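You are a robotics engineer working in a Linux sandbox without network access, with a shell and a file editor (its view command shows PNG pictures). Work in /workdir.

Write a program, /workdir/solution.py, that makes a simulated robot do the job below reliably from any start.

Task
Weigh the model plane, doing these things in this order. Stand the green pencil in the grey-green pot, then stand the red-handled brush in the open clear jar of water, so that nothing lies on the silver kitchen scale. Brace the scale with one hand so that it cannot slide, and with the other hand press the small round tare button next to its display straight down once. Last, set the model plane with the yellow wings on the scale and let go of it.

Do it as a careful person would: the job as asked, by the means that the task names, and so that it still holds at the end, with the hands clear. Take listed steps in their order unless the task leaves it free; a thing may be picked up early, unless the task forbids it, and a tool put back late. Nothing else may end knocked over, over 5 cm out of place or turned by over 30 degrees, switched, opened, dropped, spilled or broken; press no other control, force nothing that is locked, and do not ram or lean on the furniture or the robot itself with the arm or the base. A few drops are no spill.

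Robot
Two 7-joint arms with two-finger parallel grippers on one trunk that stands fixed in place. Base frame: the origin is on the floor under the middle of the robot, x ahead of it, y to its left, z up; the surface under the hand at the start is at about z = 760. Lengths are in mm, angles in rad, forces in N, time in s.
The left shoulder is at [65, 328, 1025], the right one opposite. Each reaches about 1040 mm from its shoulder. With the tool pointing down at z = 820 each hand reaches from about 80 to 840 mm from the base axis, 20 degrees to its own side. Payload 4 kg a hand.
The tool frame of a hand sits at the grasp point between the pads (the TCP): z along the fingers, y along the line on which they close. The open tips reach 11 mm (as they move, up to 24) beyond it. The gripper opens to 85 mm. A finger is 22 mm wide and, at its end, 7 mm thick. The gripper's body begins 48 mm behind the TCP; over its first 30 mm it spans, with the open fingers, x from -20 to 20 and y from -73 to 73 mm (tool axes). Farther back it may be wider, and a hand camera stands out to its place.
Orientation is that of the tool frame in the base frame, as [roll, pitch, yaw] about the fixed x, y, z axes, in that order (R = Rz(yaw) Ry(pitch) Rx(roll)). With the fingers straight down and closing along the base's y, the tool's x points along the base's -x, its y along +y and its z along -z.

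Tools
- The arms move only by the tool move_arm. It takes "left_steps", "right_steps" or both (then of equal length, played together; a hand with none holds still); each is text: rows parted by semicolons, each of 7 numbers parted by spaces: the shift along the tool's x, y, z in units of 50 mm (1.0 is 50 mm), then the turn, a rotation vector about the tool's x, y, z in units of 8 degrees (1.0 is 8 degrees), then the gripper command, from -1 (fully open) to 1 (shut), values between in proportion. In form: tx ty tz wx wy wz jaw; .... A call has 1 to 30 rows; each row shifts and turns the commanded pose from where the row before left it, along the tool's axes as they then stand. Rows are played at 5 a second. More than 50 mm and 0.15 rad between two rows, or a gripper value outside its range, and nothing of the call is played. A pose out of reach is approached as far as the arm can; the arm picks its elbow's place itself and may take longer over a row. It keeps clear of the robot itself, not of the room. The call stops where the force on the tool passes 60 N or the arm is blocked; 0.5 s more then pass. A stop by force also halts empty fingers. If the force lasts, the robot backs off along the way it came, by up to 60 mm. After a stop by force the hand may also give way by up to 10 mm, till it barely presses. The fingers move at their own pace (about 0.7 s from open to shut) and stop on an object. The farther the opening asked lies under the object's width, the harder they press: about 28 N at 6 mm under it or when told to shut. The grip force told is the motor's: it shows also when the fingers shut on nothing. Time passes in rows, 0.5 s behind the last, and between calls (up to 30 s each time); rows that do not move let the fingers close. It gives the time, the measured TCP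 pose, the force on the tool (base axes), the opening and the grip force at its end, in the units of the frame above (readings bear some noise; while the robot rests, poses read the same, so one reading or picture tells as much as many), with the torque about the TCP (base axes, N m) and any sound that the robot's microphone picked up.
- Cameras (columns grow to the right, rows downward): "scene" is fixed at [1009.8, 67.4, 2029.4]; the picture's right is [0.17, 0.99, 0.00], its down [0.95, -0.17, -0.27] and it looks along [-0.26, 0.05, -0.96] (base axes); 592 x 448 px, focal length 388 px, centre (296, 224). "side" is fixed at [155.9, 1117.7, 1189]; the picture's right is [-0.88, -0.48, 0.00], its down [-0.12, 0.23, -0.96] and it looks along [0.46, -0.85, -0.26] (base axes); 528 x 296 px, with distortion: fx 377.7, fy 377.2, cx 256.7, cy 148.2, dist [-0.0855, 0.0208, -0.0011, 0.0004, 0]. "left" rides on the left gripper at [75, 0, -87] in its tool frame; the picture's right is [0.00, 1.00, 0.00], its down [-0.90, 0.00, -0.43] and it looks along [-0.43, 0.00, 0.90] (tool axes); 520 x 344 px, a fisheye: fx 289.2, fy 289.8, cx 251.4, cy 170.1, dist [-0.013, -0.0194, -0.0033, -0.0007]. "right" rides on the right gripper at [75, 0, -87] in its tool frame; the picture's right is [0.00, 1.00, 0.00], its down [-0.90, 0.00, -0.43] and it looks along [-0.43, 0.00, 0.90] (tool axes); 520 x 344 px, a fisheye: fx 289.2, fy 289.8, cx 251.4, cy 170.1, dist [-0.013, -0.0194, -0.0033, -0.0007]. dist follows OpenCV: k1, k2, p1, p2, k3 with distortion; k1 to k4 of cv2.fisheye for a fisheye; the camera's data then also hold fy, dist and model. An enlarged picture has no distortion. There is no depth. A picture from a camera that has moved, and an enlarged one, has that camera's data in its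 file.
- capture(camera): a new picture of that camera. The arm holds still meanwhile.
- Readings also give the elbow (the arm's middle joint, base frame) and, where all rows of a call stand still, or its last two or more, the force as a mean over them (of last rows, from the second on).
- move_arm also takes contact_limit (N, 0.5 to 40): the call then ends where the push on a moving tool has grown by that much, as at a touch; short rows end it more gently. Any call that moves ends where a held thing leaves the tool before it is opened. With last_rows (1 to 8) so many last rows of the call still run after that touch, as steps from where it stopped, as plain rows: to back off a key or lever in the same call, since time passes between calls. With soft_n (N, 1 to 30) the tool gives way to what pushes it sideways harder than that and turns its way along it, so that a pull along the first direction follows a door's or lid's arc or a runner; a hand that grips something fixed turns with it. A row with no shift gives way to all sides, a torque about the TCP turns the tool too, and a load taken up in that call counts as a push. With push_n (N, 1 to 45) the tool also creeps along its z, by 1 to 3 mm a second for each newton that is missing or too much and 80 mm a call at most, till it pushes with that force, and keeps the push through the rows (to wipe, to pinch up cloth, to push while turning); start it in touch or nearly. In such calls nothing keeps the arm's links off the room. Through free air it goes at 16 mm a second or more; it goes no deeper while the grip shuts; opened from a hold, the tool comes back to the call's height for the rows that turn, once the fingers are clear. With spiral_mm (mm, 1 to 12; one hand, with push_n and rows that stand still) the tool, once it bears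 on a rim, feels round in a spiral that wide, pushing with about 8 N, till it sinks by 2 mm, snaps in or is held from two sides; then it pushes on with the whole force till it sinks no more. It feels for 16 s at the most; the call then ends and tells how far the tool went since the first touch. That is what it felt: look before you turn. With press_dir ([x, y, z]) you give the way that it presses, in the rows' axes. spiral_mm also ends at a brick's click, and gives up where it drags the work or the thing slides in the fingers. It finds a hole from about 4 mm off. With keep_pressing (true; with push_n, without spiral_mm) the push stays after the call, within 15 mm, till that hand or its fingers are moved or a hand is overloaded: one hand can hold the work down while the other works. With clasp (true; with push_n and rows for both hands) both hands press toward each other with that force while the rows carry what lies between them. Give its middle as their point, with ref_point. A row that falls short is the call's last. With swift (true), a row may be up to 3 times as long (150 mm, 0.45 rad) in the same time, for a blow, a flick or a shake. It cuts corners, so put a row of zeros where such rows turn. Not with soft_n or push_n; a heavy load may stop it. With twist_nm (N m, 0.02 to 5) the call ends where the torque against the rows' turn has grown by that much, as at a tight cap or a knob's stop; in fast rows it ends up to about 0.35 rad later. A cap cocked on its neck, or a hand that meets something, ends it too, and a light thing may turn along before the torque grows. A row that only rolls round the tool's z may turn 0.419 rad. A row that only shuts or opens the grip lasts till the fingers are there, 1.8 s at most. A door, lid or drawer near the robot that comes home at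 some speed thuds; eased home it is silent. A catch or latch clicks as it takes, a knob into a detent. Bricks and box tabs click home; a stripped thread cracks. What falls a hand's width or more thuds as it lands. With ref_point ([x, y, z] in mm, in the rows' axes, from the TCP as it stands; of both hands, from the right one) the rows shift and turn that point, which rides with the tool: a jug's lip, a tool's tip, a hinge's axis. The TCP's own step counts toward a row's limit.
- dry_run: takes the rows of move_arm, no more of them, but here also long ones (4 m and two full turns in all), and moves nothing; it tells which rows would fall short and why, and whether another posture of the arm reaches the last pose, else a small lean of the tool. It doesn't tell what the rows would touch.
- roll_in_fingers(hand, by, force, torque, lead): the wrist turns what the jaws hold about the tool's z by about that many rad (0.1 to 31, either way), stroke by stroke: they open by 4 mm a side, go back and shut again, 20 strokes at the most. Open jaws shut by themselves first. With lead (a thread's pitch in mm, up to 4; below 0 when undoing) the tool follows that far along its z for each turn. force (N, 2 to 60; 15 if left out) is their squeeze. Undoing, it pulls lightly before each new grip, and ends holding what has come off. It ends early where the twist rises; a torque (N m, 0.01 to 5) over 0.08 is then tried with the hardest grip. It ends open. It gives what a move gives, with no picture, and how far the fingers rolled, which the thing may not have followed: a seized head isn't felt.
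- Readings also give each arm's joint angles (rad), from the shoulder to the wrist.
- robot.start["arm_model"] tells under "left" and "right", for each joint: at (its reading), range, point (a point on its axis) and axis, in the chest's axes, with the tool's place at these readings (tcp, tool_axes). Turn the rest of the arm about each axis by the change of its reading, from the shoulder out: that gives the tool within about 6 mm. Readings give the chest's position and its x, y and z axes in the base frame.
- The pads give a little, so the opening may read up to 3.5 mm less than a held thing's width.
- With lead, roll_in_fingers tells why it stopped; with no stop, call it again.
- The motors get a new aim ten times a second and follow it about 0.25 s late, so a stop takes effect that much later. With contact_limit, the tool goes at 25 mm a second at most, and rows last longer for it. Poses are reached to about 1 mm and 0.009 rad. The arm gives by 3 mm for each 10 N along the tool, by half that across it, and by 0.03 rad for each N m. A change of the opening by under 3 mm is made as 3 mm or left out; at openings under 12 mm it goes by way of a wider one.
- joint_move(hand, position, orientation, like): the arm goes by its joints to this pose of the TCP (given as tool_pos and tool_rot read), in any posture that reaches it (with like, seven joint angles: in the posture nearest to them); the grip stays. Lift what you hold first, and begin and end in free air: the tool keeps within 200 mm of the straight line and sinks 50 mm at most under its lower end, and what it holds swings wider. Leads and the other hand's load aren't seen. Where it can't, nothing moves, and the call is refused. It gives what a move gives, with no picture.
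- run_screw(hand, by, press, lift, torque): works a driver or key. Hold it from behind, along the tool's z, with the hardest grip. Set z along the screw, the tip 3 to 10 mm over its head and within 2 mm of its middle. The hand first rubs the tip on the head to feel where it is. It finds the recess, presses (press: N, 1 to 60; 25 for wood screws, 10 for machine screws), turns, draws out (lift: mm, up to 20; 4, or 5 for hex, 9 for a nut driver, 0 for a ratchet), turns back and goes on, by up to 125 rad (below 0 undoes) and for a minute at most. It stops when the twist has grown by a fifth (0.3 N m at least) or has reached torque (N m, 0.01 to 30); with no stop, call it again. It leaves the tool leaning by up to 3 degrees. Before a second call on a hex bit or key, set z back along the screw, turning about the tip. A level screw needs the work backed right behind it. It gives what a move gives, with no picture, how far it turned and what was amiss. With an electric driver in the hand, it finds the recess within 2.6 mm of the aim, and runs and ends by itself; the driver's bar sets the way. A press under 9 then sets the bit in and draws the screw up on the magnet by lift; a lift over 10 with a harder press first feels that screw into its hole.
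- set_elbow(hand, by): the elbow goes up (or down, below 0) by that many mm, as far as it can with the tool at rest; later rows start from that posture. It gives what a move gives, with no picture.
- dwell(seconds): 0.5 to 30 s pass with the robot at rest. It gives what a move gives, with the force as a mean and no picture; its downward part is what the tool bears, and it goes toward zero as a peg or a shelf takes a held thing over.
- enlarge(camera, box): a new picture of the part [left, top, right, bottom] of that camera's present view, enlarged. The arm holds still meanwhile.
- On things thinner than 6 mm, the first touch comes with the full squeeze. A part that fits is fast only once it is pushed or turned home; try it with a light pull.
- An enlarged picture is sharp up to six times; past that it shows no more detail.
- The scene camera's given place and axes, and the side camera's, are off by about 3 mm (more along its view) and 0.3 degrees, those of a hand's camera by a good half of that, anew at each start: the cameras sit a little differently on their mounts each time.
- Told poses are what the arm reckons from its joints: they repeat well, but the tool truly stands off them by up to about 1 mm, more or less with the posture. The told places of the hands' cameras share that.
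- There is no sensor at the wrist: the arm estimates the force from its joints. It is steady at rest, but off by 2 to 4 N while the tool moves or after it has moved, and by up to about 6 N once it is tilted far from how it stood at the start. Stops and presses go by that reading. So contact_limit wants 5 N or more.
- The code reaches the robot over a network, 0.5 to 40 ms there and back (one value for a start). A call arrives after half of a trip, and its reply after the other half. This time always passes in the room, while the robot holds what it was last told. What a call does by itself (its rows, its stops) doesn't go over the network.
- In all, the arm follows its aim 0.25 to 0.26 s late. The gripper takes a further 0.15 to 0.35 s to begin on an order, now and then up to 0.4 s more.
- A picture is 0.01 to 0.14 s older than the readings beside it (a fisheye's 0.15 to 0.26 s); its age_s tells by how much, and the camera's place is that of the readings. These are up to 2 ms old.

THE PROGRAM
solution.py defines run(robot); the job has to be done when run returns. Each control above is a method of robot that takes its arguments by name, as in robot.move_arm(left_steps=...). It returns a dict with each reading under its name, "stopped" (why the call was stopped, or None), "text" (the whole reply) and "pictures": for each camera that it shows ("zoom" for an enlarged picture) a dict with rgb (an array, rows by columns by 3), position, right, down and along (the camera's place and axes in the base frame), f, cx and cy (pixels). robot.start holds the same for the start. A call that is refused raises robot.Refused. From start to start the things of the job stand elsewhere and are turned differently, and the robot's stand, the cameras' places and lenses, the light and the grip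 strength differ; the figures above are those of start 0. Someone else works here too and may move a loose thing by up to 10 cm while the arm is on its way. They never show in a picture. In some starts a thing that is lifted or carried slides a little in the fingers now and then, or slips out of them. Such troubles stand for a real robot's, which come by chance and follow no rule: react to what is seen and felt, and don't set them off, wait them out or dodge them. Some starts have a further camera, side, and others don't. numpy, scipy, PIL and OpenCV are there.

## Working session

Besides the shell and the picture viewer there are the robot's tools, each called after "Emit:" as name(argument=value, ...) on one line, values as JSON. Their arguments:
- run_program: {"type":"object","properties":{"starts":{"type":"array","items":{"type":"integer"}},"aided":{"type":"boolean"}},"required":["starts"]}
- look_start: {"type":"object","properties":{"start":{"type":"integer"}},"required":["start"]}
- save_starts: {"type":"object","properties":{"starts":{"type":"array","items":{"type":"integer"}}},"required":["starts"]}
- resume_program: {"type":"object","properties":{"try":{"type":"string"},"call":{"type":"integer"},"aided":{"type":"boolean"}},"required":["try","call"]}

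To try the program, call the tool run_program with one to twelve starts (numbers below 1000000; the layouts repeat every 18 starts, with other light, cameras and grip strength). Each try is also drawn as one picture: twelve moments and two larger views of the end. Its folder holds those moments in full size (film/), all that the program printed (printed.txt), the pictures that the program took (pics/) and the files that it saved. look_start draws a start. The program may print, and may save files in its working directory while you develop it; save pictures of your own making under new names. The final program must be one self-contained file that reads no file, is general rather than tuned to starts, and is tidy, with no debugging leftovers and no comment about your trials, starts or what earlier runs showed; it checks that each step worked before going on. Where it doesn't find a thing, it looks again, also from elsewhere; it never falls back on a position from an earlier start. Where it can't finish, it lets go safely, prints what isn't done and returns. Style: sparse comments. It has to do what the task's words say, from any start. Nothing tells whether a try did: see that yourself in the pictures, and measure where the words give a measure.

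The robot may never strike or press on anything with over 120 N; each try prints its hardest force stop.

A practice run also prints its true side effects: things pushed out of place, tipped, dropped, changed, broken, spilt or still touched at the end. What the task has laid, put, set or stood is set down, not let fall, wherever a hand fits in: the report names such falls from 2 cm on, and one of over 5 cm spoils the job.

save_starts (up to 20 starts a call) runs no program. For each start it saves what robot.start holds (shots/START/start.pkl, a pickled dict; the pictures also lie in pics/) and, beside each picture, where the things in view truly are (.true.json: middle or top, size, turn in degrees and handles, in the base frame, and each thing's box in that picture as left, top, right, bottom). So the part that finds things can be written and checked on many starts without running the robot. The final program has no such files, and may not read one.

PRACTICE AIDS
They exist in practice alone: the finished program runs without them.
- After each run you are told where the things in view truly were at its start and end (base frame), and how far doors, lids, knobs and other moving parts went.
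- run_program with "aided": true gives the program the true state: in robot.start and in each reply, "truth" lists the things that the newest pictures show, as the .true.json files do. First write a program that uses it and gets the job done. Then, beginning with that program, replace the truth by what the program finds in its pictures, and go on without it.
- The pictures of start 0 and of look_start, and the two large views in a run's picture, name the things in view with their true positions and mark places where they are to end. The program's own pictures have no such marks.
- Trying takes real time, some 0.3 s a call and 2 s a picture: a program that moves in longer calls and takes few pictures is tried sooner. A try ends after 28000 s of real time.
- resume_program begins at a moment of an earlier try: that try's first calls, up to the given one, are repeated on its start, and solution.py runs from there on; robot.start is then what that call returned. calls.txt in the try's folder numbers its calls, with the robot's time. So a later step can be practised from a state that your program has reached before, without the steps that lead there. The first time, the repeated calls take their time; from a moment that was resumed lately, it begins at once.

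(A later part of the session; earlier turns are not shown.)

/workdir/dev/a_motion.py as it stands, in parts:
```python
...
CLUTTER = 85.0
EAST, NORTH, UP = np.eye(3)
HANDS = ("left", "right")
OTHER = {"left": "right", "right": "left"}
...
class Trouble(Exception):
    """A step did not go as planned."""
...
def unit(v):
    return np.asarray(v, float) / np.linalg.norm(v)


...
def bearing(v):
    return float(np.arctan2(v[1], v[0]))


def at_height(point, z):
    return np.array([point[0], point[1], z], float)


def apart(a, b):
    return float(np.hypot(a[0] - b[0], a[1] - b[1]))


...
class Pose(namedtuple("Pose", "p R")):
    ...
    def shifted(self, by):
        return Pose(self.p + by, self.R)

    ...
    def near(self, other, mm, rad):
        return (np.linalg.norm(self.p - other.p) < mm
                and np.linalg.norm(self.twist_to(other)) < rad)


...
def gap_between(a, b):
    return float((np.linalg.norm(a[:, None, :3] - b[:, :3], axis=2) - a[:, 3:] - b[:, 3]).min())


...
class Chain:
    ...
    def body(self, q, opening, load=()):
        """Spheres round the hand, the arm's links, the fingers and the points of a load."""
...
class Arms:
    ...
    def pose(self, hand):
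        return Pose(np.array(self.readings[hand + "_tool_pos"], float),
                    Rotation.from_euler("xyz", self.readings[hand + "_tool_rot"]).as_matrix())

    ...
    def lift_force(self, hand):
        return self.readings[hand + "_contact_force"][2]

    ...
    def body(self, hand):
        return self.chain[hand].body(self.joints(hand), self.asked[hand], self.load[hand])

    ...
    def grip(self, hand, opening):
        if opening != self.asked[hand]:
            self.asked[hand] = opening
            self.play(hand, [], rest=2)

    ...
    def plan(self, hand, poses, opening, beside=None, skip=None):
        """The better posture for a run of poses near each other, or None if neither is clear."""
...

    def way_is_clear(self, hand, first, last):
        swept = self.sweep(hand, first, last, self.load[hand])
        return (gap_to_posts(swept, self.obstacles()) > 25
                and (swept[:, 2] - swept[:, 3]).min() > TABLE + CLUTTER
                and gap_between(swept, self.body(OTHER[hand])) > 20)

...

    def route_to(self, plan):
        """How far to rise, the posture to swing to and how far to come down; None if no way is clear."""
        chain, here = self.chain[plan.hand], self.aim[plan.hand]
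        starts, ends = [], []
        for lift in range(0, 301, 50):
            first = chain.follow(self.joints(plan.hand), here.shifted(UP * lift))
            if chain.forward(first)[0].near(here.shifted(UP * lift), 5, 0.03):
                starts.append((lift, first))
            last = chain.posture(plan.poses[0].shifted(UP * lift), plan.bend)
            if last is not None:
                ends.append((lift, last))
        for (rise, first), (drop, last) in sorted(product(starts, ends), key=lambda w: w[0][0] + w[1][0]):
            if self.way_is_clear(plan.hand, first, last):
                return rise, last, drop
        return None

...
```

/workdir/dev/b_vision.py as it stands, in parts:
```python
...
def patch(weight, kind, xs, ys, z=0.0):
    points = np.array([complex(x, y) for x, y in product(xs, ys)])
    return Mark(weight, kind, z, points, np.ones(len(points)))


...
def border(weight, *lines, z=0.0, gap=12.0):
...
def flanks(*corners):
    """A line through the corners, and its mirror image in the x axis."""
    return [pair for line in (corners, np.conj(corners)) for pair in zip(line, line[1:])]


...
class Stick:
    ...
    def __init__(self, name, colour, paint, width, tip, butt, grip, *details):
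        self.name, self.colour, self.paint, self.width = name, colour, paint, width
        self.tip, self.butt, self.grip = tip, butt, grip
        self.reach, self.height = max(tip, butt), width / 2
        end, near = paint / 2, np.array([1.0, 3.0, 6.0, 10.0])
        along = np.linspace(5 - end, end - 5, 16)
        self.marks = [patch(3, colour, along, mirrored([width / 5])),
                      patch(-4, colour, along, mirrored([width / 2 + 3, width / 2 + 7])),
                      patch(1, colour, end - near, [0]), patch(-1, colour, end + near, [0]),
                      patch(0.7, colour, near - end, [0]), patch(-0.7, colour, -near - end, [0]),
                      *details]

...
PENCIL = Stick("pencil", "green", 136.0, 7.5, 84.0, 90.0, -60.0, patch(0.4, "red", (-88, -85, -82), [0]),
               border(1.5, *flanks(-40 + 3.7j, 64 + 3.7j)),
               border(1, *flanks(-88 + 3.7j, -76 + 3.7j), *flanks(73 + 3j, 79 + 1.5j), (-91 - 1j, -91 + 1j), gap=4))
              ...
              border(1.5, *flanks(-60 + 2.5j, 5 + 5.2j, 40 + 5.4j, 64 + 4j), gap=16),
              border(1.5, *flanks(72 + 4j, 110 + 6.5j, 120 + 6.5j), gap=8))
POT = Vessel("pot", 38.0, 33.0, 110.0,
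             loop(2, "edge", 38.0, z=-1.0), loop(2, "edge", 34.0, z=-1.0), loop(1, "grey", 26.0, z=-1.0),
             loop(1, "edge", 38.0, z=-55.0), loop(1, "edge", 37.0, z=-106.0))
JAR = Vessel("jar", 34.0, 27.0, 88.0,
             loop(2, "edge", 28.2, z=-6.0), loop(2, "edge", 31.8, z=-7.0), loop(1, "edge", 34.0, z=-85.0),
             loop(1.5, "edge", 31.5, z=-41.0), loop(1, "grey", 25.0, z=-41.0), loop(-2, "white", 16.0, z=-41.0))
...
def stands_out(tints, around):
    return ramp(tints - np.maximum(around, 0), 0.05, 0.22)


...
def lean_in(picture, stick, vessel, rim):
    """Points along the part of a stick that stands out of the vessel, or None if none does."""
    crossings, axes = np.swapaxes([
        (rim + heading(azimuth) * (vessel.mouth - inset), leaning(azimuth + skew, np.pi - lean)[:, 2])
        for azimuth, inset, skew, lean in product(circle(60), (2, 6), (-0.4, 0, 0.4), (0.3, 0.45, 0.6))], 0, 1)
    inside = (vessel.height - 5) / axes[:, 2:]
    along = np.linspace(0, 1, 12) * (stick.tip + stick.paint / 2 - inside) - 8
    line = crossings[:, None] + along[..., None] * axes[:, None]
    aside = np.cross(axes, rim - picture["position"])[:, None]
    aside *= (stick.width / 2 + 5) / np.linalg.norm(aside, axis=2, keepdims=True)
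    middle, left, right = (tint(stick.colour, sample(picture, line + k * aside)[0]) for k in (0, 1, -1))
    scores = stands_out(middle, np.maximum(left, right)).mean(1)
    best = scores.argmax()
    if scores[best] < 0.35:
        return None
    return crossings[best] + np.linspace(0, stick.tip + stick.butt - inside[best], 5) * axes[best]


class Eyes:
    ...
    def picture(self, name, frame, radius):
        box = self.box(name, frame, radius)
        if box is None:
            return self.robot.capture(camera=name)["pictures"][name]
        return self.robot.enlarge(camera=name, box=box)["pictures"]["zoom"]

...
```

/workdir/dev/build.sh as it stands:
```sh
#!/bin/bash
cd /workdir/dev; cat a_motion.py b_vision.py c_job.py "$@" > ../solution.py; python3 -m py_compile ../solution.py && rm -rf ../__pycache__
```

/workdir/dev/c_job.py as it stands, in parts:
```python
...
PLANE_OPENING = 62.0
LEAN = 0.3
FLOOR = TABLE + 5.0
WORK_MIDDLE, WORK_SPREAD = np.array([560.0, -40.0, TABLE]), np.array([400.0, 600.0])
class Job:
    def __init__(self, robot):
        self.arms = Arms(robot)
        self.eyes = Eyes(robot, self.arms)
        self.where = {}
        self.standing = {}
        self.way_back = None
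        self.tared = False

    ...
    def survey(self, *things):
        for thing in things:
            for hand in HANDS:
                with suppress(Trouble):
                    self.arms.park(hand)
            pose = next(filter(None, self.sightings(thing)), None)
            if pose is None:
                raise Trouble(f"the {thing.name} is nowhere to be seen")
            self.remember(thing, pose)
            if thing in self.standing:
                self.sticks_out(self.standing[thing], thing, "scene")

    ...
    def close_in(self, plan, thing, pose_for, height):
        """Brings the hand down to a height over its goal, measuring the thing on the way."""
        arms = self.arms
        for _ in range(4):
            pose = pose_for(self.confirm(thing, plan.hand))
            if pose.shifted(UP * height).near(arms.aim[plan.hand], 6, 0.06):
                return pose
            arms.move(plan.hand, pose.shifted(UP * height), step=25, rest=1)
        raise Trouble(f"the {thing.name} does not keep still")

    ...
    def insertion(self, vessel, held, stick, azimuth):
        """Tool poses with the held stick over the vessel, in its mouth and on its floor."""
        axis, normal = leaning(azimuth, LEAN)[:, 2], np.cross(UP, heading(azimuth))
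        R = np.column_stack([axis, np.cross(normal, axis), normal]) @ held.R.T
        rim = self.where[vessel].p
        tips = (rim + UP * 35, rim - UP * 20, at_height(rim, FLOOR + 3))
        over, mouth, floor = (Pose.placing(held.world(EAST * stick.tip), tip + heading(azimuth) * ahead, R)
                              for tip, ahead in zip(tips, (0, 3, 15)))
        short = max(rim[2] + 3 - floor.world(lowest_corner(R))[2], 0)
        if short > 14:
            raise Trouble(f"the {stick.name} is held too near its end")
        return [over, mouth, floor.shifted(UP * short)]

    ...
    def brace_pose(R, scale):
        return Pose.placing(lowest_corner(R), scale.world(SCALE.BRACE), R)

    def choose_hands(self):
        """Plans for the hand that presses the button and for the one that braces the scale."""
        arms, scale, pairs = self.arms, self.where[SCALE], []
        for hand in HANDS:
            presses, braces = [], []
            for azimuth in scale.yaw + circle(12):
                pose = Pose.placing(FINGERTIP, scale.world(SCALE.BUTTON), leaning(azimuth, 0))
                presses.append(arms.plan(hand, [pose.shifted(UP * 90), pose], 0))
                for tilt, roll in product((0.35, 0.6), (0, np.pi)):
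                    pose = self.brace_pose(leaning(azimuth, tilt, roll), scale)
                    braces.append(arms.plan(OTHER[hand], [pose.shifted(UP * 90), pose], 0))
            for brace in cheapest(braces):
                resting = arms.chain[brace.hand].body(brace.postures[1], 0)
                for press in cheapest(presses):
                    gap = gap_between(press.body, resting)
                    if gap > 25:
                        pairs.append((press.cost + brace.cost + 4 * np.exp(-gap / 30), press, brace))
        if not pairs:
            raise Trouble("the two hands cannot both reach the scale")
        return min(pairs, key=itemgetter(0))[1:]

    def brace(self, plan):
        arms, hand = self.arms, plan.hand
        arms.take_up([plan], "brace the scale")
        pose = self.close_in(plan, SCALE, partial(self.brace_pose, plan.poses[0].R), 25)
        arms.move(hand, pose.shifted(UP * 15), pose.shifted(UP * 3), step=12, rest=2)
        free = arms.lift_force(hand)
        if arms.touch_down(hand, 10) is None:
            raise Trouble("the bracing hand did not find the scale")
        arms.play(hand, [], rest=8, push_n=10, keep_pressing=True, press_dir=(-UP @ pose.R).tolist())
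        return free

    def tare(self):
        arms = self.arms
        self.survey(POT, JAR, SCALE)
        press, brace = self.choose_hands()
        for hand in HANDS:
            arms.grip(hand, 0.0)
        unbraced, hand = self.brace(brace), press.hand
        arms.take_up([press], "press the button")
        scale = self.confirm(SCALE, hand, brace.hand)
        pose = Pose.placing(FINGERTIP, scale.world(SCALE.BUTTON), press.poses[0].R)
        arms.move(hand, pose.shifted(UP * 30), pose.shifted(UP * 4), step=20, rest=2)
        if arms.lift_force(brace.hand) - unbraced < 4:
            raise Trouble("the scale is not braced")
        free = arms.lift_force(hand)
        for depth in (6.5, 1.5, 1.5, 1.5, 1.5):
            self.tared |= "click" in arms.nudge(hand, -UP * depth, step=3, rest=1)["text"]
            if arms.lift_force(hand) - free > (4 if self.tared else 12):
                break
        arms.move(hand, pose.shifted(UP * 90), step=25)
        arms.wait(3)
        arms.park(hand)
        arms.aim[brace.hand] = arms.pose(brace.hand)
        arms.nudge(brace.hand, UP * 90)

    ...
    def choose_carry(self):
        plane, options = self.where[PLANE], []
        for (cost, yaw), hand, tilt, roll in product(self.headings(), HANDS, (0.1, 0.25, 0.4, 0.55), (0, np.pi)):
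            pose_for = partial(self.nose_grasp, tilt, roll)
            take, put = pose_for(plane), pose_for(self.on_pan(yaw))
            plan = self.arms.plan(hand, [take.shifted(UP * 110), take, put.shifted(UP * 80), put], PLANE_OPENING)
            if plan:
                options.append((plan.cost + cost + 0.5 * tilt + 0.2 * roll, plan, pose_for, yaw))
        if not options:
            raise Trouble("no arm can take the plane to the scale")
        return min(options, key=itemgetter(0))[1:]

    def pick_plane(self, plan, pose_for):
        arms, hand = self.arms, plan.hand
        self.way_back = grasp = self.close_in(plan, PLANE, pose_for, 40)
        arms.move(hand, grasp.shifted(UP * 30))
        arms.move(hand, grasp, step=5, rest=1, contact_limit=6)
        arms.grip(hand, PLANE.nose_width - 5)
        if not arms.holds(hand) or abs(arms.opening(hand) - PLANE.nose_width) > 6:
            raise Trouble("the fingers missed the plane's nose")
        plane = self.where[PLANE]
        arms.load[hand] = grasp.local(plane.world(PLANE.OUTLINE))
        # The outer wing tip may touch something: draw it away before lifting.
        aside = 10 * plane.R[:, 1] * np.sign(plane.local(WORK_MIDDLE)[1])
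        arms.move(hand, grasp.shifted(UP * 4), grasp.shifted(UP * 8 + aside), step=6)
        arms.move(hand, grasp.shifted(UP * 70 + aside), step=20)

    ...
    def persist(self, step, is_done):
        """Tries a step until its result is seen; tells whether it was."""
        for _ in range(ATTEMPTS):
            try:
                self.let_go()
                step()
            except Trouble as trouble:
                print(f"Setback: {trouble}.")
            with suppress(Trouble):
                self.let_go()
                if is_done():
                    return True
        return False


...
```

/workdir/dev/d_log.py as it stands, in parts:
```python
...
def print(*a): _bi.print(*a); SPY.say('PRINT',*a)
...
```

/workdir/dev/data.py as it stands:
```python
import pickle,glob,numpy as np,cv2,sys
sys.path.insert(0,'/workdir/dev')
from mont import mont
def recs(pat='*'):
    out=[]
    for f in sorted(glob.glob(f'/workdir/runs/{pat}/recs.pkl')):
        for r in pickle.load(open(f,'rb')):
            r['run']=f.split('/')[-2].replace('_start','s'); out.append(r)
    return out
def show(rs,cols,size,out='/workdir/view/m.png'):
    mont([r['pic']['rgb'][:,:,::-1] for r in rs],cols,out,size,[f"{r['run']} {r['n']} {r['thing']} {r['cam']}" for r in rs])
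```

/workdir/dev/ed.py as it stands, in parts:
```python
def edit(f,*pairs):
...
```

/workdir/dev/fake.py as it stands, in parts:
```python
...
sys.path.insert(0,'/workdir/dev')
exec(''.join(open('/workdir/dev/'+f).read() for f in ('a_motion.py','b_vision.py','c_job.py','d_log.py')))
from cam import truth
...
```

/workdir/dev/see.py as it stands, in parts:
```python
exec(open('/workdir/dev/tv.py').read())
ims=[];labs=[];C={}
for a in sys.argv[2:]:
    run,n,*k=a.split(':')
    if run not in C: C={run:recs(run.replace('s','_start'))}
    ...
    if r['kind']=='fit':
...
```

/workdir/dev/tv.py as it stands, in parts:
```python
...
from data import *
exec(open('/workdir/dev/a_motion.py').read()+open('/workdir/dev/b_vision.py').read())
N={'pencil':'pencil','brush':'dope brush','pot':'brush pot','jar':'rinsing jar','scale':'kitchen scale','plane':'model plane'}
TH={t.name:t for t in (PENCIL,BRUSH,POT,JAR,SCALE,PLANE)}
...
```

View /workdir/view/m.png

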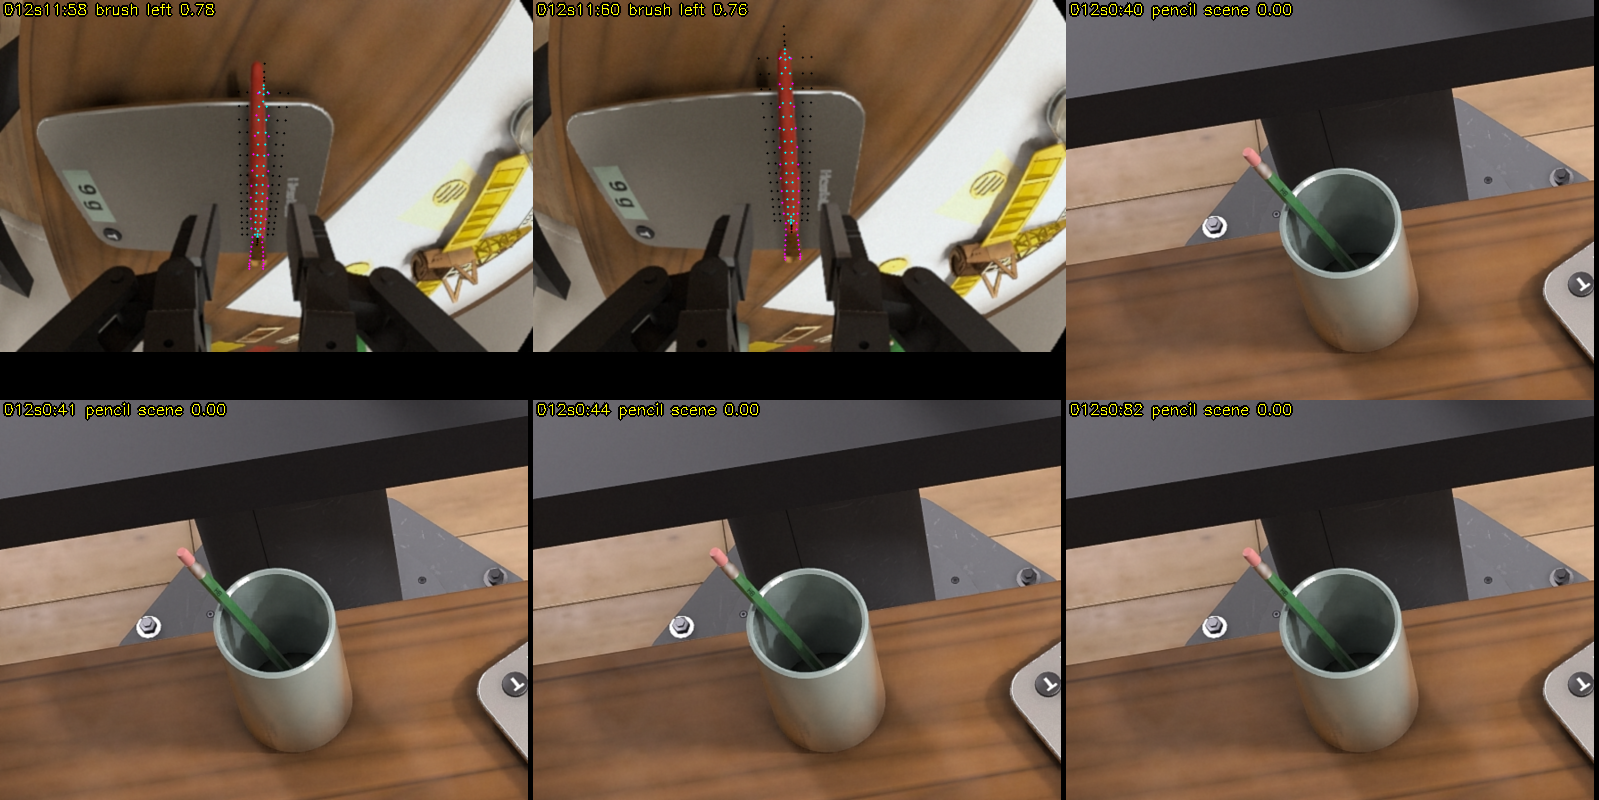

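```bash
cd /workdir/dev && cat ed.py && python - <<'E'
from ed import edit
edit('b_vision.py',
'''                      patch(0.7, colour, near - end, [0]), patch(-0.7, colour, -near - end, [0]),
''','''                      patch(1, colour, near - end, [0]), patch(-2, colour, -near - end - 1, (-3, 0, 3)),
''',
'''    along = np.linspace(0, 1, 12) * (stick.tip + stick.paint / 2 - inside) - 8
''','''    painted = stick.tip + stick.paint / 2 - inside
    along = np.hstack([np.linspace(0, 1, 12) * painted - 8, painted + (12, 18, 24, 30)])
''',
'''    scores = stands_out(middle, np.maximum(left, right)).mean(1)
''','''    paint = stands_out(middle, np.maximum(left, right))
    scores = paint[:, :12].mean(1) - paint[:, 12:].mean(1) / 2
''')
edit('c_job.py',
'''near(arms.aim[plan.hand], 6, 0.06)''','''near(arms.aim[plan.hand], 13, 0.07)''',
'''[take.shifted(UP * 110), take, put.shifted(UP * 80), put]''','''[take.shifted(UP * CRUISE), take, put.shifted(UP * 100), put]''',
'''grasp.shifted(UP * 70 + aside), step=20''','''grasp.shifted(UP * CRUISE + aside), step=20''',
'''LEAN = 0.3
''','''CRUISE = CLUTTER + 35
LEAN = 0.3
''')
E
cd ..; export OMP_NUM_THREADS=1 OPENBLAS_NUM_THREADS=1; python dev/replay.py '011*,012*' 1 pencil brush; cat > dev/lean.py <<'E'
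exec(open('/workdir/dev/tv.py').read())
for pat in sys.argv[1].split(','):
  for f in sorted(glob.glob(f'/workdir/runs/{pat}/recs.pkl')):
    out=[]
    for r in recs(f.split('/')[-2]):
        if r['kind']!='lean': continue
        st=TH[r['thing']]; v=POT if st is PENCIL else JAR; s=lean_in(r['pic'],st,v,r['rim'])
        t=r['truth'].get(N[st.name])
        if s is None or not t: out.append(st.name[0]+('-' if s is None else '%d'%np.degrees(bearing(s[-1]-r['rim'])))); continue
        ax=unit(s[-1]-s[0]); c=s[-1]-ax*(st.tip+st.butt)/2
        out.append(st.name[0]+'%d'%np.linalg.norm(c-t['centre']))
    print(f.split('/')[-2],*out)
E
python dev/lean.py '011*,012*'
```

```text
def edit(f,*pairs):
    p='/workdir/dev/'+f; s=open(p).read()
    for a,b in zip(pairs[::2],pairs[1::2]):
        if isinstance(a,tuple):
            i=s.index(a[0]); j=s.index(a[1],i) if a[1] else len(s); s=s[:i]+b+s[j:]
        else:
            assert s.count(a)==1,(s.count(a),a); s=s.replace(a,b)
    open(p,'w').write(s)
brush hand pos 37 low 0.76@011s10:63 0.76@012s0:55 med 0.80 bias [ 1.8 -1.7 -0.1] sd [2.2 1.9 0.4] worst [ 5.5 -2.1  0.3] 0.89@011s8:130
brush inhand pos 28 low 0.43@011s12:75 0.52@011s12:74 med 0.61 bias [4.6 0.6 0. ] sd [4.4 1.5 0. ] worst [16.7  2.5  0. ] 0.56@011s12:73
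    brush inhand slid 2 high 0.42@012s15:70 0.37@012s13:78
    brush scene flip 14 high 0.72@011s8:322 0.72@011s8:189 0.71@011s10:57
brush scene pos 15 low 0.81@011s12:53 0.84@011s8:56 med 0.85 bias [-3.6 -4.6 -0. ] sd [5.1 3.8 0.3] worst [-12.6   0.    0.5] 0.88@012s14:57
pencil hand pos 33 low 0.77@011s11:143 0.78@011s11:22 med 0.81 bias [ 3.1 -2.   0. ] sd [1.6 1.8 0.3] worst [ 5.2 -2.3 -0. ] 0.78@011s11:97
pencil inhand pos 27 low 0.68@011s10:37 0.69@011s10:34 med 0.79 bias [4.  0.9 0. ] sd [2.  1.8 0. ] worst [4.8 5.2 0. ] 0.76@011s11:244
    pencil scene flip 17 high 0.82@011s11:92 0.82@012s11:13 0.82@011s3:11
    pencil scene neg 4 high 0.32@011s8:15 0.31@011s8:14 0.30@011s8:15
pencil scene pos 17 low 0.68@011s3:13 0.84@012s13:14 med 0.86 bias [ 0.7 -4.5  0. ] sd [5.  3.9 0.3] worst [-10.   -0.5   0.3] 0.87@012s14:15
    pencil scene slid 2 high 0.50@011s3:12 0.43@011s3:12
011_start10 p4 p4 p4 b8 b8 p4 b8 p4 b8
011_start11 p- p- p- p- p- p- p- p- p- p- p- p-
011_start12 p8 p8 p8 b6 b6 p8 b6 p8 b6 p8 b6
011_start3 p5 p5 p5 b5 b4 p5 b5 p7 b5
011_start8 p11 p11 p11 b- p11 b- p11 b- p11 b- p11 b- p11 b-
011_start9 p3 p3 p8 b7 b4 p3 b6 p8 b7
012_start0 p2 p2 p2 b4 b4 p2 b4 p2 b4
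012_start11 p12 p12 p6 b- b- p12 b36 b36 p6 b36 p12 b36
012_start13 p4 p4 p4 b8 b8 p4 b8 p4 b8
012_start14 p7 p7 p7 b5 b5 p8 b5 p7 b5
012_start15 p7 p7 p7 b6 b6 p7 b6 p7 b6
012_start8 p7 p7 p7 b7 b7 p7 b7 p7 b7
```

```bash
cd /workdir; export OMP_NUM_THREADS=1 OPENBLAS_NUM_THREADS=1; awk '/^62 /,/^84 /' runs/012_start15/log.txt | cut -c1-150; echo; awk '/^72 /,/^92 /' runs/012_start13/log.txt | grep -vE "enlarge|jar" | cut -c1-150; grep -B1 "lean brush" runs/012_start11/log.txt | head -9; python dev/see.py 3 012s15:70 012s15:72 012s13:78 012s13:80 011s12:73 012s11:113
```

```text
62 105.5 move_arm left  [451.5, 188.1, 804.4] F [-2.1, 0.9, 0.8] op 8.5 40.6   
63 107.1 move_arm left  [451.1, 188.1, 905.4] F [0.1, 1.4, 0.7] op 8.5 40.9   
      truth dope brush [444.0, 137.0, 884.0] -98.0 1
64 116.3 joint_move left  [457.6, -321.1, 1082.1] F [-0.4, 0.9, 0.0] op 8.5 40.5 [0.7, 0.8, -0.0, 0.9, -0.9, 1.1, 1.4]  
      truth dope brush [456.0, -326.0, 1025.0] 75.0 74
65 117.2 move_arm left  [458.7, -320.2, 1031.0] F [-0.3, 0.6, 0.5] op 8.5 40.8   
      truth dope brush [457.0, -325.0, 974.0] 76.0 74
66 enlarge right [206, 36, 301, 131]
    fit jar 18 [0.65] [466.0, -299.0, 848.0]
    err jar right [-2.0, 0.0, 0.0] 0
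67 enlarge right [96, 67, 340, 310]
    fit brush 14 [0.57] [456.0, -331.0, 994.0]
68 capture right
    fit brush 70 [0.56, 0.37, 0.24] [455.0, -333.0, 999.0]
69 enlarge right [96, 64, 341, 309]
    fit brush 10 [0.58] [456.0, -330.0, 993.0]
70 enlarge right [124, 42, 347, 265]
    fit brush 10 [0.4] [460.0, -317.0, 948.0]
    inhand brush change [9.0, -1.0] 1 err [1.0, 2.0, -9.0]
71 119.5 move_arm left  [459.4, -322.1, 984.9] F [-1.4, 0.6, 0.5] op 8.1 40.7   
      truth dope brush [458.0, -325.0, 926.0] 76.0 72
72 enlarge right [205, 37, 300, 132]
    fit jar 18 [0.58] [466.0, -299.0, 848.0]
    err jar right [-2.0, 0.0, 0.0] 0
73 enlarge right [110, 42, 336, 267]
    fit brush 14 [0.58] [457.0, -331.0, 946.0]
74 enlarge right [87, 30, 354, 296]
    fit brush 70 [0.63, 0.35, 0.27] [456.0, -333.0, 953.0]
75 enlarge right [107, 43, 335, 272]
    fit brush 10 [0.6] [457.0, -332.0, 946.0]
    inhand brush change [1.0, 1.0] -1 err [1.0, 2.0, -9.0]
76 123.3 move_arm left {'contact_limit': 6} [462.8, -309.8, 926.1] F [-1.8, 0.3, 1.0] op 8.1 41.1   
      truth dope brush [462.0, -313.0, 865.0] 75.0 73
77 enlarge right [205, 37, 300, 132]
    fit jar 18 [0.53] [466.0, -299.0, 848.0]
    err jar right [-2.0, 0.0, 0.0] 0
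78 124.9 move_arm left  [462.8, -309.8, 926.2] F [-1.9, 0.2, 1.0] op 30.4 0.0   
      truth dope brush [460.0, -320.0, 846.0] 75.0 58
79 127.2 move_arm left  [475.7, -264.0, 1042.5] F [-1.3, 0.5, -1.6] op 30.4 0.0   
80 130.5 joint_move left  [592.6, 364.1, 1062.2] F [-1.2, -0.2, 2.2] op 30.4 0.1 [-0.4, 0.4, -0.1, 1.3, -0.4, 1.3, 1.0]  
81 133.5 joint_move left  [152.0, 652.7, 1094.6] F [-0.7, 0.8, -0.6] op 30.4 0.0 [-1.2, 0.1, 0.1, 1.6, -0.0, 1.5, 0.4]  
82 139.1 joint_move right  [152.4, -653.0, 1094.4] F [0.5, -1.0, 1.9] op 85.1 0.0 [-1.2, 0.1, 0.1, 1.6, -0.0, 1.5, 1.3]  
83 enlarge scene [161, 251, 260, 326]
    fit jar 30 [0.52, 0.35, 0.31] [463.0, -299.0, 848.0]
84 enlarge scene [161, 251, 259, 325]

72 108.0 move_arm left  [507.8, 110.7, 804.3] F [-0.2, -0.4, 0.7] op 8.7 21.7   
73 109.5 move_arm left  [507.7, 111.0, 905.0] F [-0.8, 1.7, -1.1] op 8.7 22.5   
      truth dope brush [498.0, 69.0, 884.0] -103.0 1
74 118.9 joint_move left  [455.3, -483.2, 1076.8] F [-2.3, 0.8, -2.8] op 8.7 22.2 [0.9, 1.0, -0.1, 0.7, -1.0, 0.7, 1.2]  
      truth dope brush [456.0, -490.0, 1029.0] 88.0 74
75 119.8 move_arm left  [456.9, -482.9, 1025.7] F [-3.0, 1.6, -1.9] op 8.7 21.5   
      truth dope brush [457.0, -490.0, 978.0] 89.0 74
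77 capture right
    fit brush 14 [0.57] [457.0, -497.0, 998.0]
78 capture right
    fit brush 70 [0.6, 0.4, 0.32] [457.0, -497.0, 999.0]
    fit brush 10 [0.58] [457.0, -496.0, 1000.0]
    fit brush 10 [0.35] [457.0, -477.0, 942.0]
    inhand brush change [2.0, -1.0] 2 err [-0.0, 1.0, -7.0]
79 122.1 move_arm left  [460.7, -475.0, 973.2] F [-2.1, 0.8, -0.2] op 8.7 21.7   
      truth dope brush [461.0, -480.0, 926.0] 89.0 72
81 capture right
    fit brush 14 [0.58] [461.0, -487.0, 945.0]
82 capture right
    fit brush 70 [0.62, 0.37, 0.36] [461.0, -487.0, 944.0]
    fit brush 10 [0.58] [461.0, -487.0, 945.0]
    inhand brush change [2.0, 0.0] -1 err [-0.0, 2.0, -9.0]
83 125.6 move_arm left {'contact_limit': 6} [460.8, -462.3, 914.6] F [-3.1, -0.5, -1.5] op 8.7 21.5   
      truth dope brush [461.0, -468.0, 867.0] 90.0 73
85 127.0 move_arm left  [460.6, -462.4, 914.7] F [-3.3, -0.5, -1.4] op 30.0 0.1   
      truth dope brush [460.0, -476.0, 846.0] 90.0 58
86 129.3 move_arm left  [460.9, -409.6, 1021.7] F [-2.5, -1.2, -2.5] op 30.0 0.0   
87 132.8 joint_move left  [673.8, 290.7, 1057.1] F [-2.2, -0.4, -1.4] op 30.0 0.1 [-0.3, 0.5, -0.1, 1.4, -0.6, 1.0, 1.0]  
88 136.1 joint_move left  [152.4, 652.9, 1094.1] F [0.6, 0.8, 1.1] op 30.0 0.0 [-1.2, 0.1, 0.1, 1.6, -0.0, 1.5, 0.4]  
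89 140.4 joint_move right  [152.8, -653.2, 1094.0] F [-0.5, -0.9, -1.7] op 85.1 0.0 [-1.3, 0.1, 0.0, 1.6, -0.0, 1.5, 1.3]  
69 enlarge scene [336, 94, 435, 169]
    lean brush None
--
72 enlarge right [179, 24, 337, 183]
    lean brush None
--
111 enlarge scene [336, 94, 435, 169]
    lean brush [467.0, -110.0, 947.0]
112 enlarge scene [336, 94, 435, 169]
```

View /workdir/view/m.png

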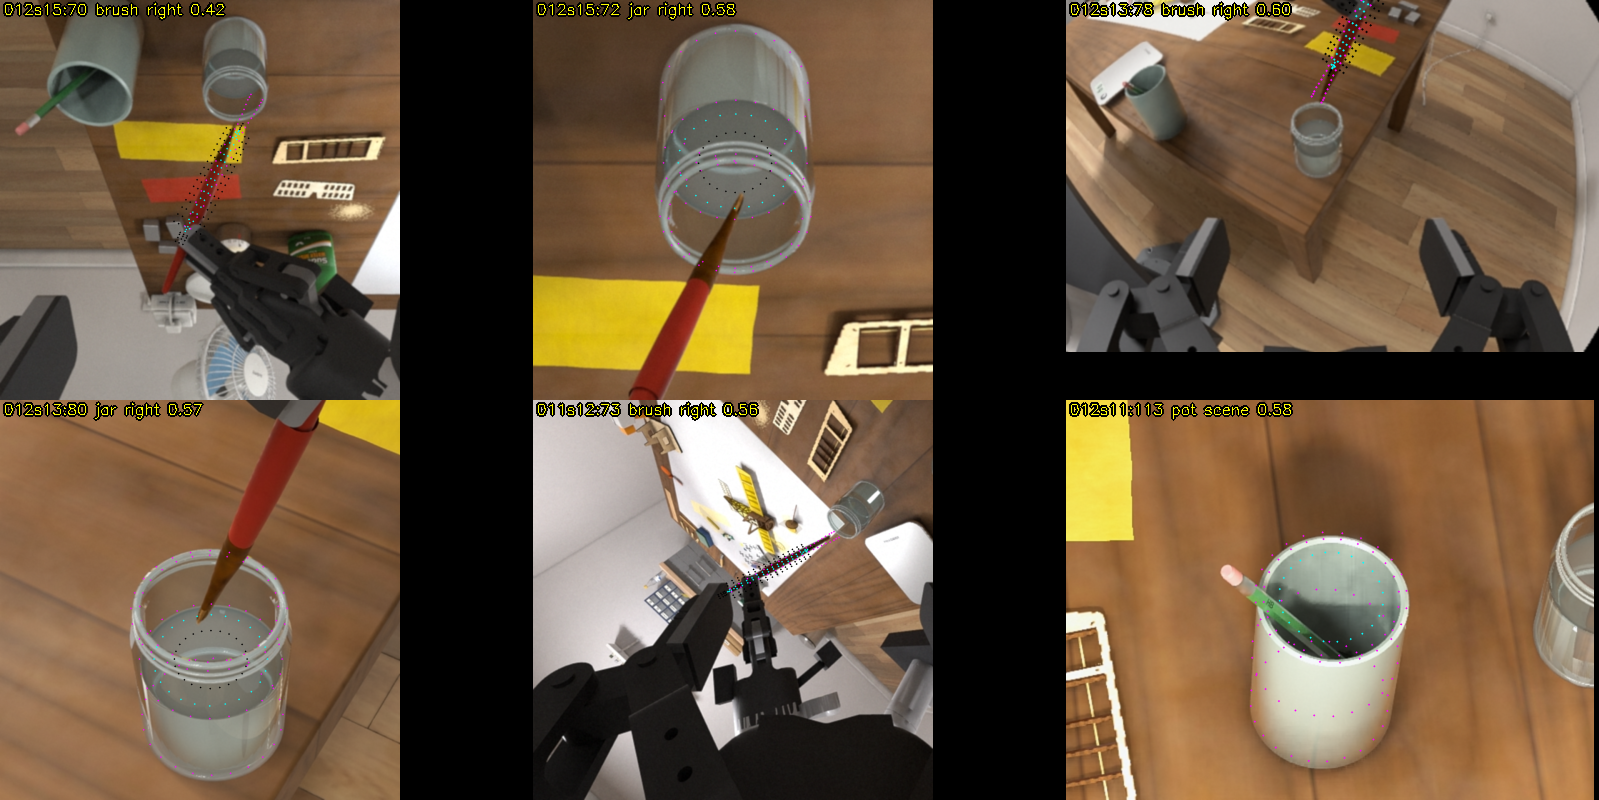

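```bash
cd /workdir/dev; export OMP_NUM_THREADS=1 OPENBLAS_NUM_THREADS=1; python - <<'E'
from ed import edit
edit('b_vision.py','''border(1.5, *flanks(72 + 4j, 110 + 6.5j, 120 + 6.5j), gap=8))''','''border(1.5, *flanks(72 + 4j, 92 + 3.8j), gap=5))''')
E
cd ..; python dev/replay.py '011*,012*' 1 brush;  python dev/see.py 3 012s11:111 012s11:69 012s11:72
```

```text
brush hand pos 37 low 0.76@012s11:60 0.77@011s10:63 med 0.82 bias [ 1.1 -1.7 -0.1] sd [1.8 1.9 0.4] worst [ 6.8 -2.   0.1] 0.84@012s15:54
brush inhand pos 28 low 0.51@011s12:75 0.57@011s12:74 med 0.71 bias [4.6 0.7 0. ] sd [4.5 1.7 0. ] worst [16.7  3.6  0. ] 0.64@011s12:73
    brush inhand slid 2 high 0.40@012s15:70 0.36@012s13:78
    brush scene flip 14 high 0.73@011s8:322 0.72@011s8:189 0.72@012s11:82
brush scene pos 15 low 0.83@011s12:53 0.84@012s13:57 med 0.87 bias [-3.6 -4.6 -0.1] sd [5.  3.8 0.7] worst [-11.6   0.   -0.1] 0.89@012s14:57
```

View /workdir/view/m.png

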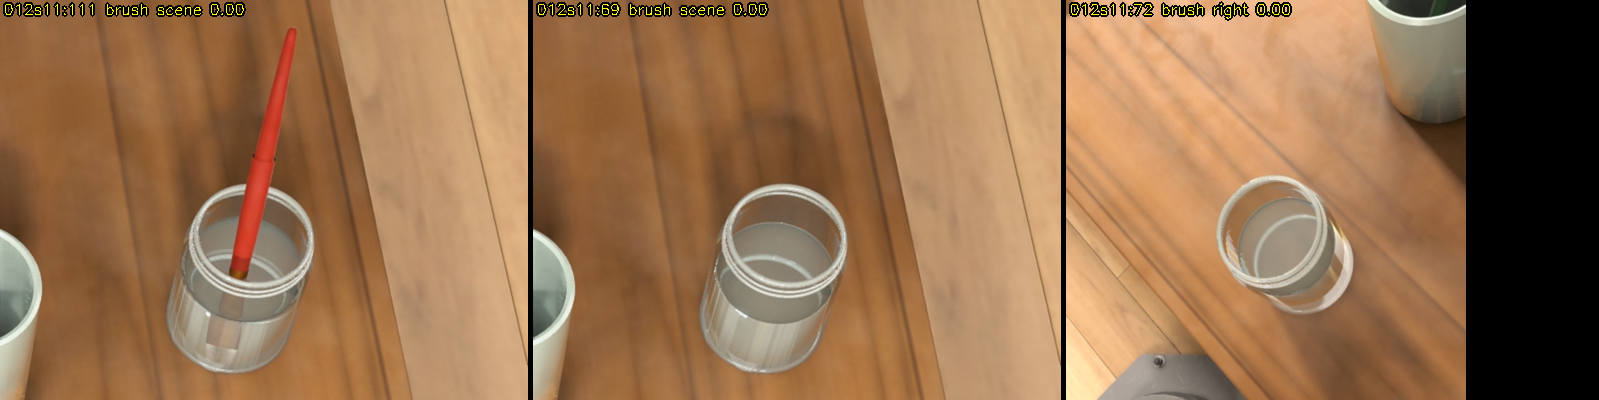

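```bash
cd /workdir/dev; export OMP_NUM_THREADS=1 OPENBLAS_NUM_THREADS=1; python - <<'E'
from ed import edit
edit('b_vision.py',
'''    aside = np.cross(axes, rim - picture["position"])[:, None]
    aside *= (stick.width / 2 + 5) / np.linalg.norm(aside, axis=2, keepdims=True)
''','''    across = np.cross(axes, unit(rim - picture["position"]))
    apparent = np.linalg.norm(across, axis=1)
    aside = (across / apparent[:, None])[:, None] * (stick.width / 2 + 5)
''',
'''    scores = paint[:, :12].mean(1) - paint[:, 12:].mean(1) / 2
    best = scores.argmax()
    if scores[best] < 0.35:
''','''    scores = (paint[:, :12].mean(1) - paint[:, 12:].mean(1) / 2 - 0.35) * np.sqrt(apparent)
    best = scores.argmax()
    if scores[best] <= 0:
''')
edit('c_job.py',
'at_height(rim, FLOOR + 3))','at_height(rim, FLOOR))',
('''        if not pairs:
            raise Trouble("the two hands''','''    def brace(self'''),
'''        for _, press, brace in sorted(pairs, key=itemgetter(0))[:200]:
            resting = arms.chain[brace.hand].body(brace.postures[1], 0)
            if arms.route_to(brace) and arms.route_to(press, resting):
                return press, brace
        raise Trouble("the two hands cannot both reach the scale")

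''',
'''        press, brace = self.choose_hands()
        for hand in HANDS:
            arms.grip(hand, 0.0)
''','''        for hand in HANDS:
            arms.grip(hand, 0.0)
        press, brace = self.choose_hands()
''',
'''        if arms.lift_force(brace.hand) - unbraced < 4:
''','''        resting = arms.pose(brace.hand)
        if (arms.lift_force(brace.hand) - unbraced < 4
                or apart(resting.p, self.brace_pose(resting.R, scale).p) > 12):
''',
'''        if not options:
            raise Trouble("no arm can take the plane to the scale")
        return min(options, key=itemgetter(0))[1:]
''','''        for _, plan, pose_for, yaw in sorted(options, key=itemgetter(0)):
            if self.arms.route_to(plan):
                return plan, pose_for, yaw
        raise Trouble("no arm can take the plane to the scale")
''',
'''            except Trouble as trouble:
                print(f"Setback: {trouble}.")
            with suppress(Trouble):
''','''            except self.setbacks as trouble:
                print(f"Setback: {trouble}.")
            with suppress(*self.setbacks):
''',
'''        self.where = {}
''','''        self.setbacks = Trouble, robot.Refused
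        self.where = {}
''')
edit('a_motion.py',
'''    def way_is_clear(self, hand, first, last):''','''    def way_is_clear(self, hand, first, last, beside):''',
'''gap_between(swept, self.body(OTHER[hand])) > 20)''','''gap_between(swept, self.body(OTHER[hand]) if beside is None else beside) > 20)''',
'''    def route_to(self, plan):''','''    def route_to(self, plan, beside=None):''',
'''self.way_is_clear(plan.hand, first, last):''','''self.way_is_clear(plan.hand, first, last, beside):''')
E
cd ..; python dev/lean.py '011*,012*'; timeout 560 python dev/fake.py 65 $(seq 72 95) 2>&1 | cut -c1-200
```

```text
011_start10 p19 p19 p19 b8 b8 p19 b8 p19 b8
011_start11 p- p- p- p- p- p- p- p- p- p- p- p-
011_start12 p8 p8 p10 b9 b9 p8 b9 p8 b6 p8 b9
011_start3 p13 p13 p13 b5 b5 p5 b5 p13 b5
011_start8 p15 p15 p15 b- p15 b- p13 b- p15 b- p15 b- p15 b-
011_start9 p11 p11 p11 b4 b4 p11 b4 p11 b4
012_start0 p15 p15 p15 b5 b5 p15 b5 p15 b5
012_start11 p8 p8 p8 b- b- p8 b5 b5 p8 b5 p8 b5
012_start13 p11 p11 p11 b4 b4 p11 b4 p11 b4
012_start14 p7 p7 p7 b7 b7 p7 b7 p7 b7
012_start15 p10 p10 p10 b7 b7 p10 b7 p10 b7
012_start8 p11 p9 p11 b7 b7 p11 b7 p11 b7
65 brush pot [ 536. -152.] 83 sim 156 cpu 12
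72 model plane [866. 365.] 83 sim 156 cpu 12
73 kitchen scale [448.  57.] 92 sim 161 cpu 16
74 brush pot [ 396. -376.] 86 sim 158 cpu 21
75 dope brush [568. 102.] 89 sim 150 cpu 14
76 rinsing jar [ 383. -154.] 83 sim 139 cpu 19
77 pencil [396. 135.] 83 sim 152 cpu 17
78 kitchen scale [450.  36.] 89 sim 158 cpu 13
79 pencil [620.   1.] 88 sim 157 cpu 12
81 pencil [483. 230.] 84 sim 147 cpu 11
80 model plane [855. 269.] 89 sim 168 cpu 34
83 kitchen scale [569. 294.] 85 sim 157 cpu 12
82 kitchen scale [488.  13.] 91 sim 159 cpu 31
84 rinsing jar [655. -49.] 87 sim 151 cpu 15
85 kitchen scale [371.  64.] 84 sim 146 cpu 13
86 model plane [781. 438.] 84 sim 145 cpu 11
87 rinsing jar [ 505. -342.] 84 sim 137 cpu 15
88 rinsing jar [ 383. -409.] 85 sim 144 cpu 10
89 model plane [858. 195.] 83 sim 149 cpu 12
90 rinsing jar [ 528. -196.] 83 sim 154 cpu 10
91 kitchen scale [572.  11.] 92 sim 159 cpu 15
92 dope brush [562. 257.] 86 sim 150 cpu 24
93 model plane [696. 317.] 88 sim 150 cpu 21
94 pencil [473.  37.] 84 sim 141 cpu 17
95 dope brush [569. 189.] 83 sim 151 cpu 11
```

```bash
cd /workdir && dev/build.sh d_log.py && cat > dev/sum.sh <<'E'
#!/bin/bash
for d in /workdir/runs/$1_start*; do echo "== ${d##*_} $(tail -1 $d/log.txt)"; grep -E "BAD|PRINT Set|PRINT Not|REFUSED" $d/log.txt | cut -c1-110 | uniq -c; done
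E
chmod +x dev/sum.sh
```

```text
(no output)
```

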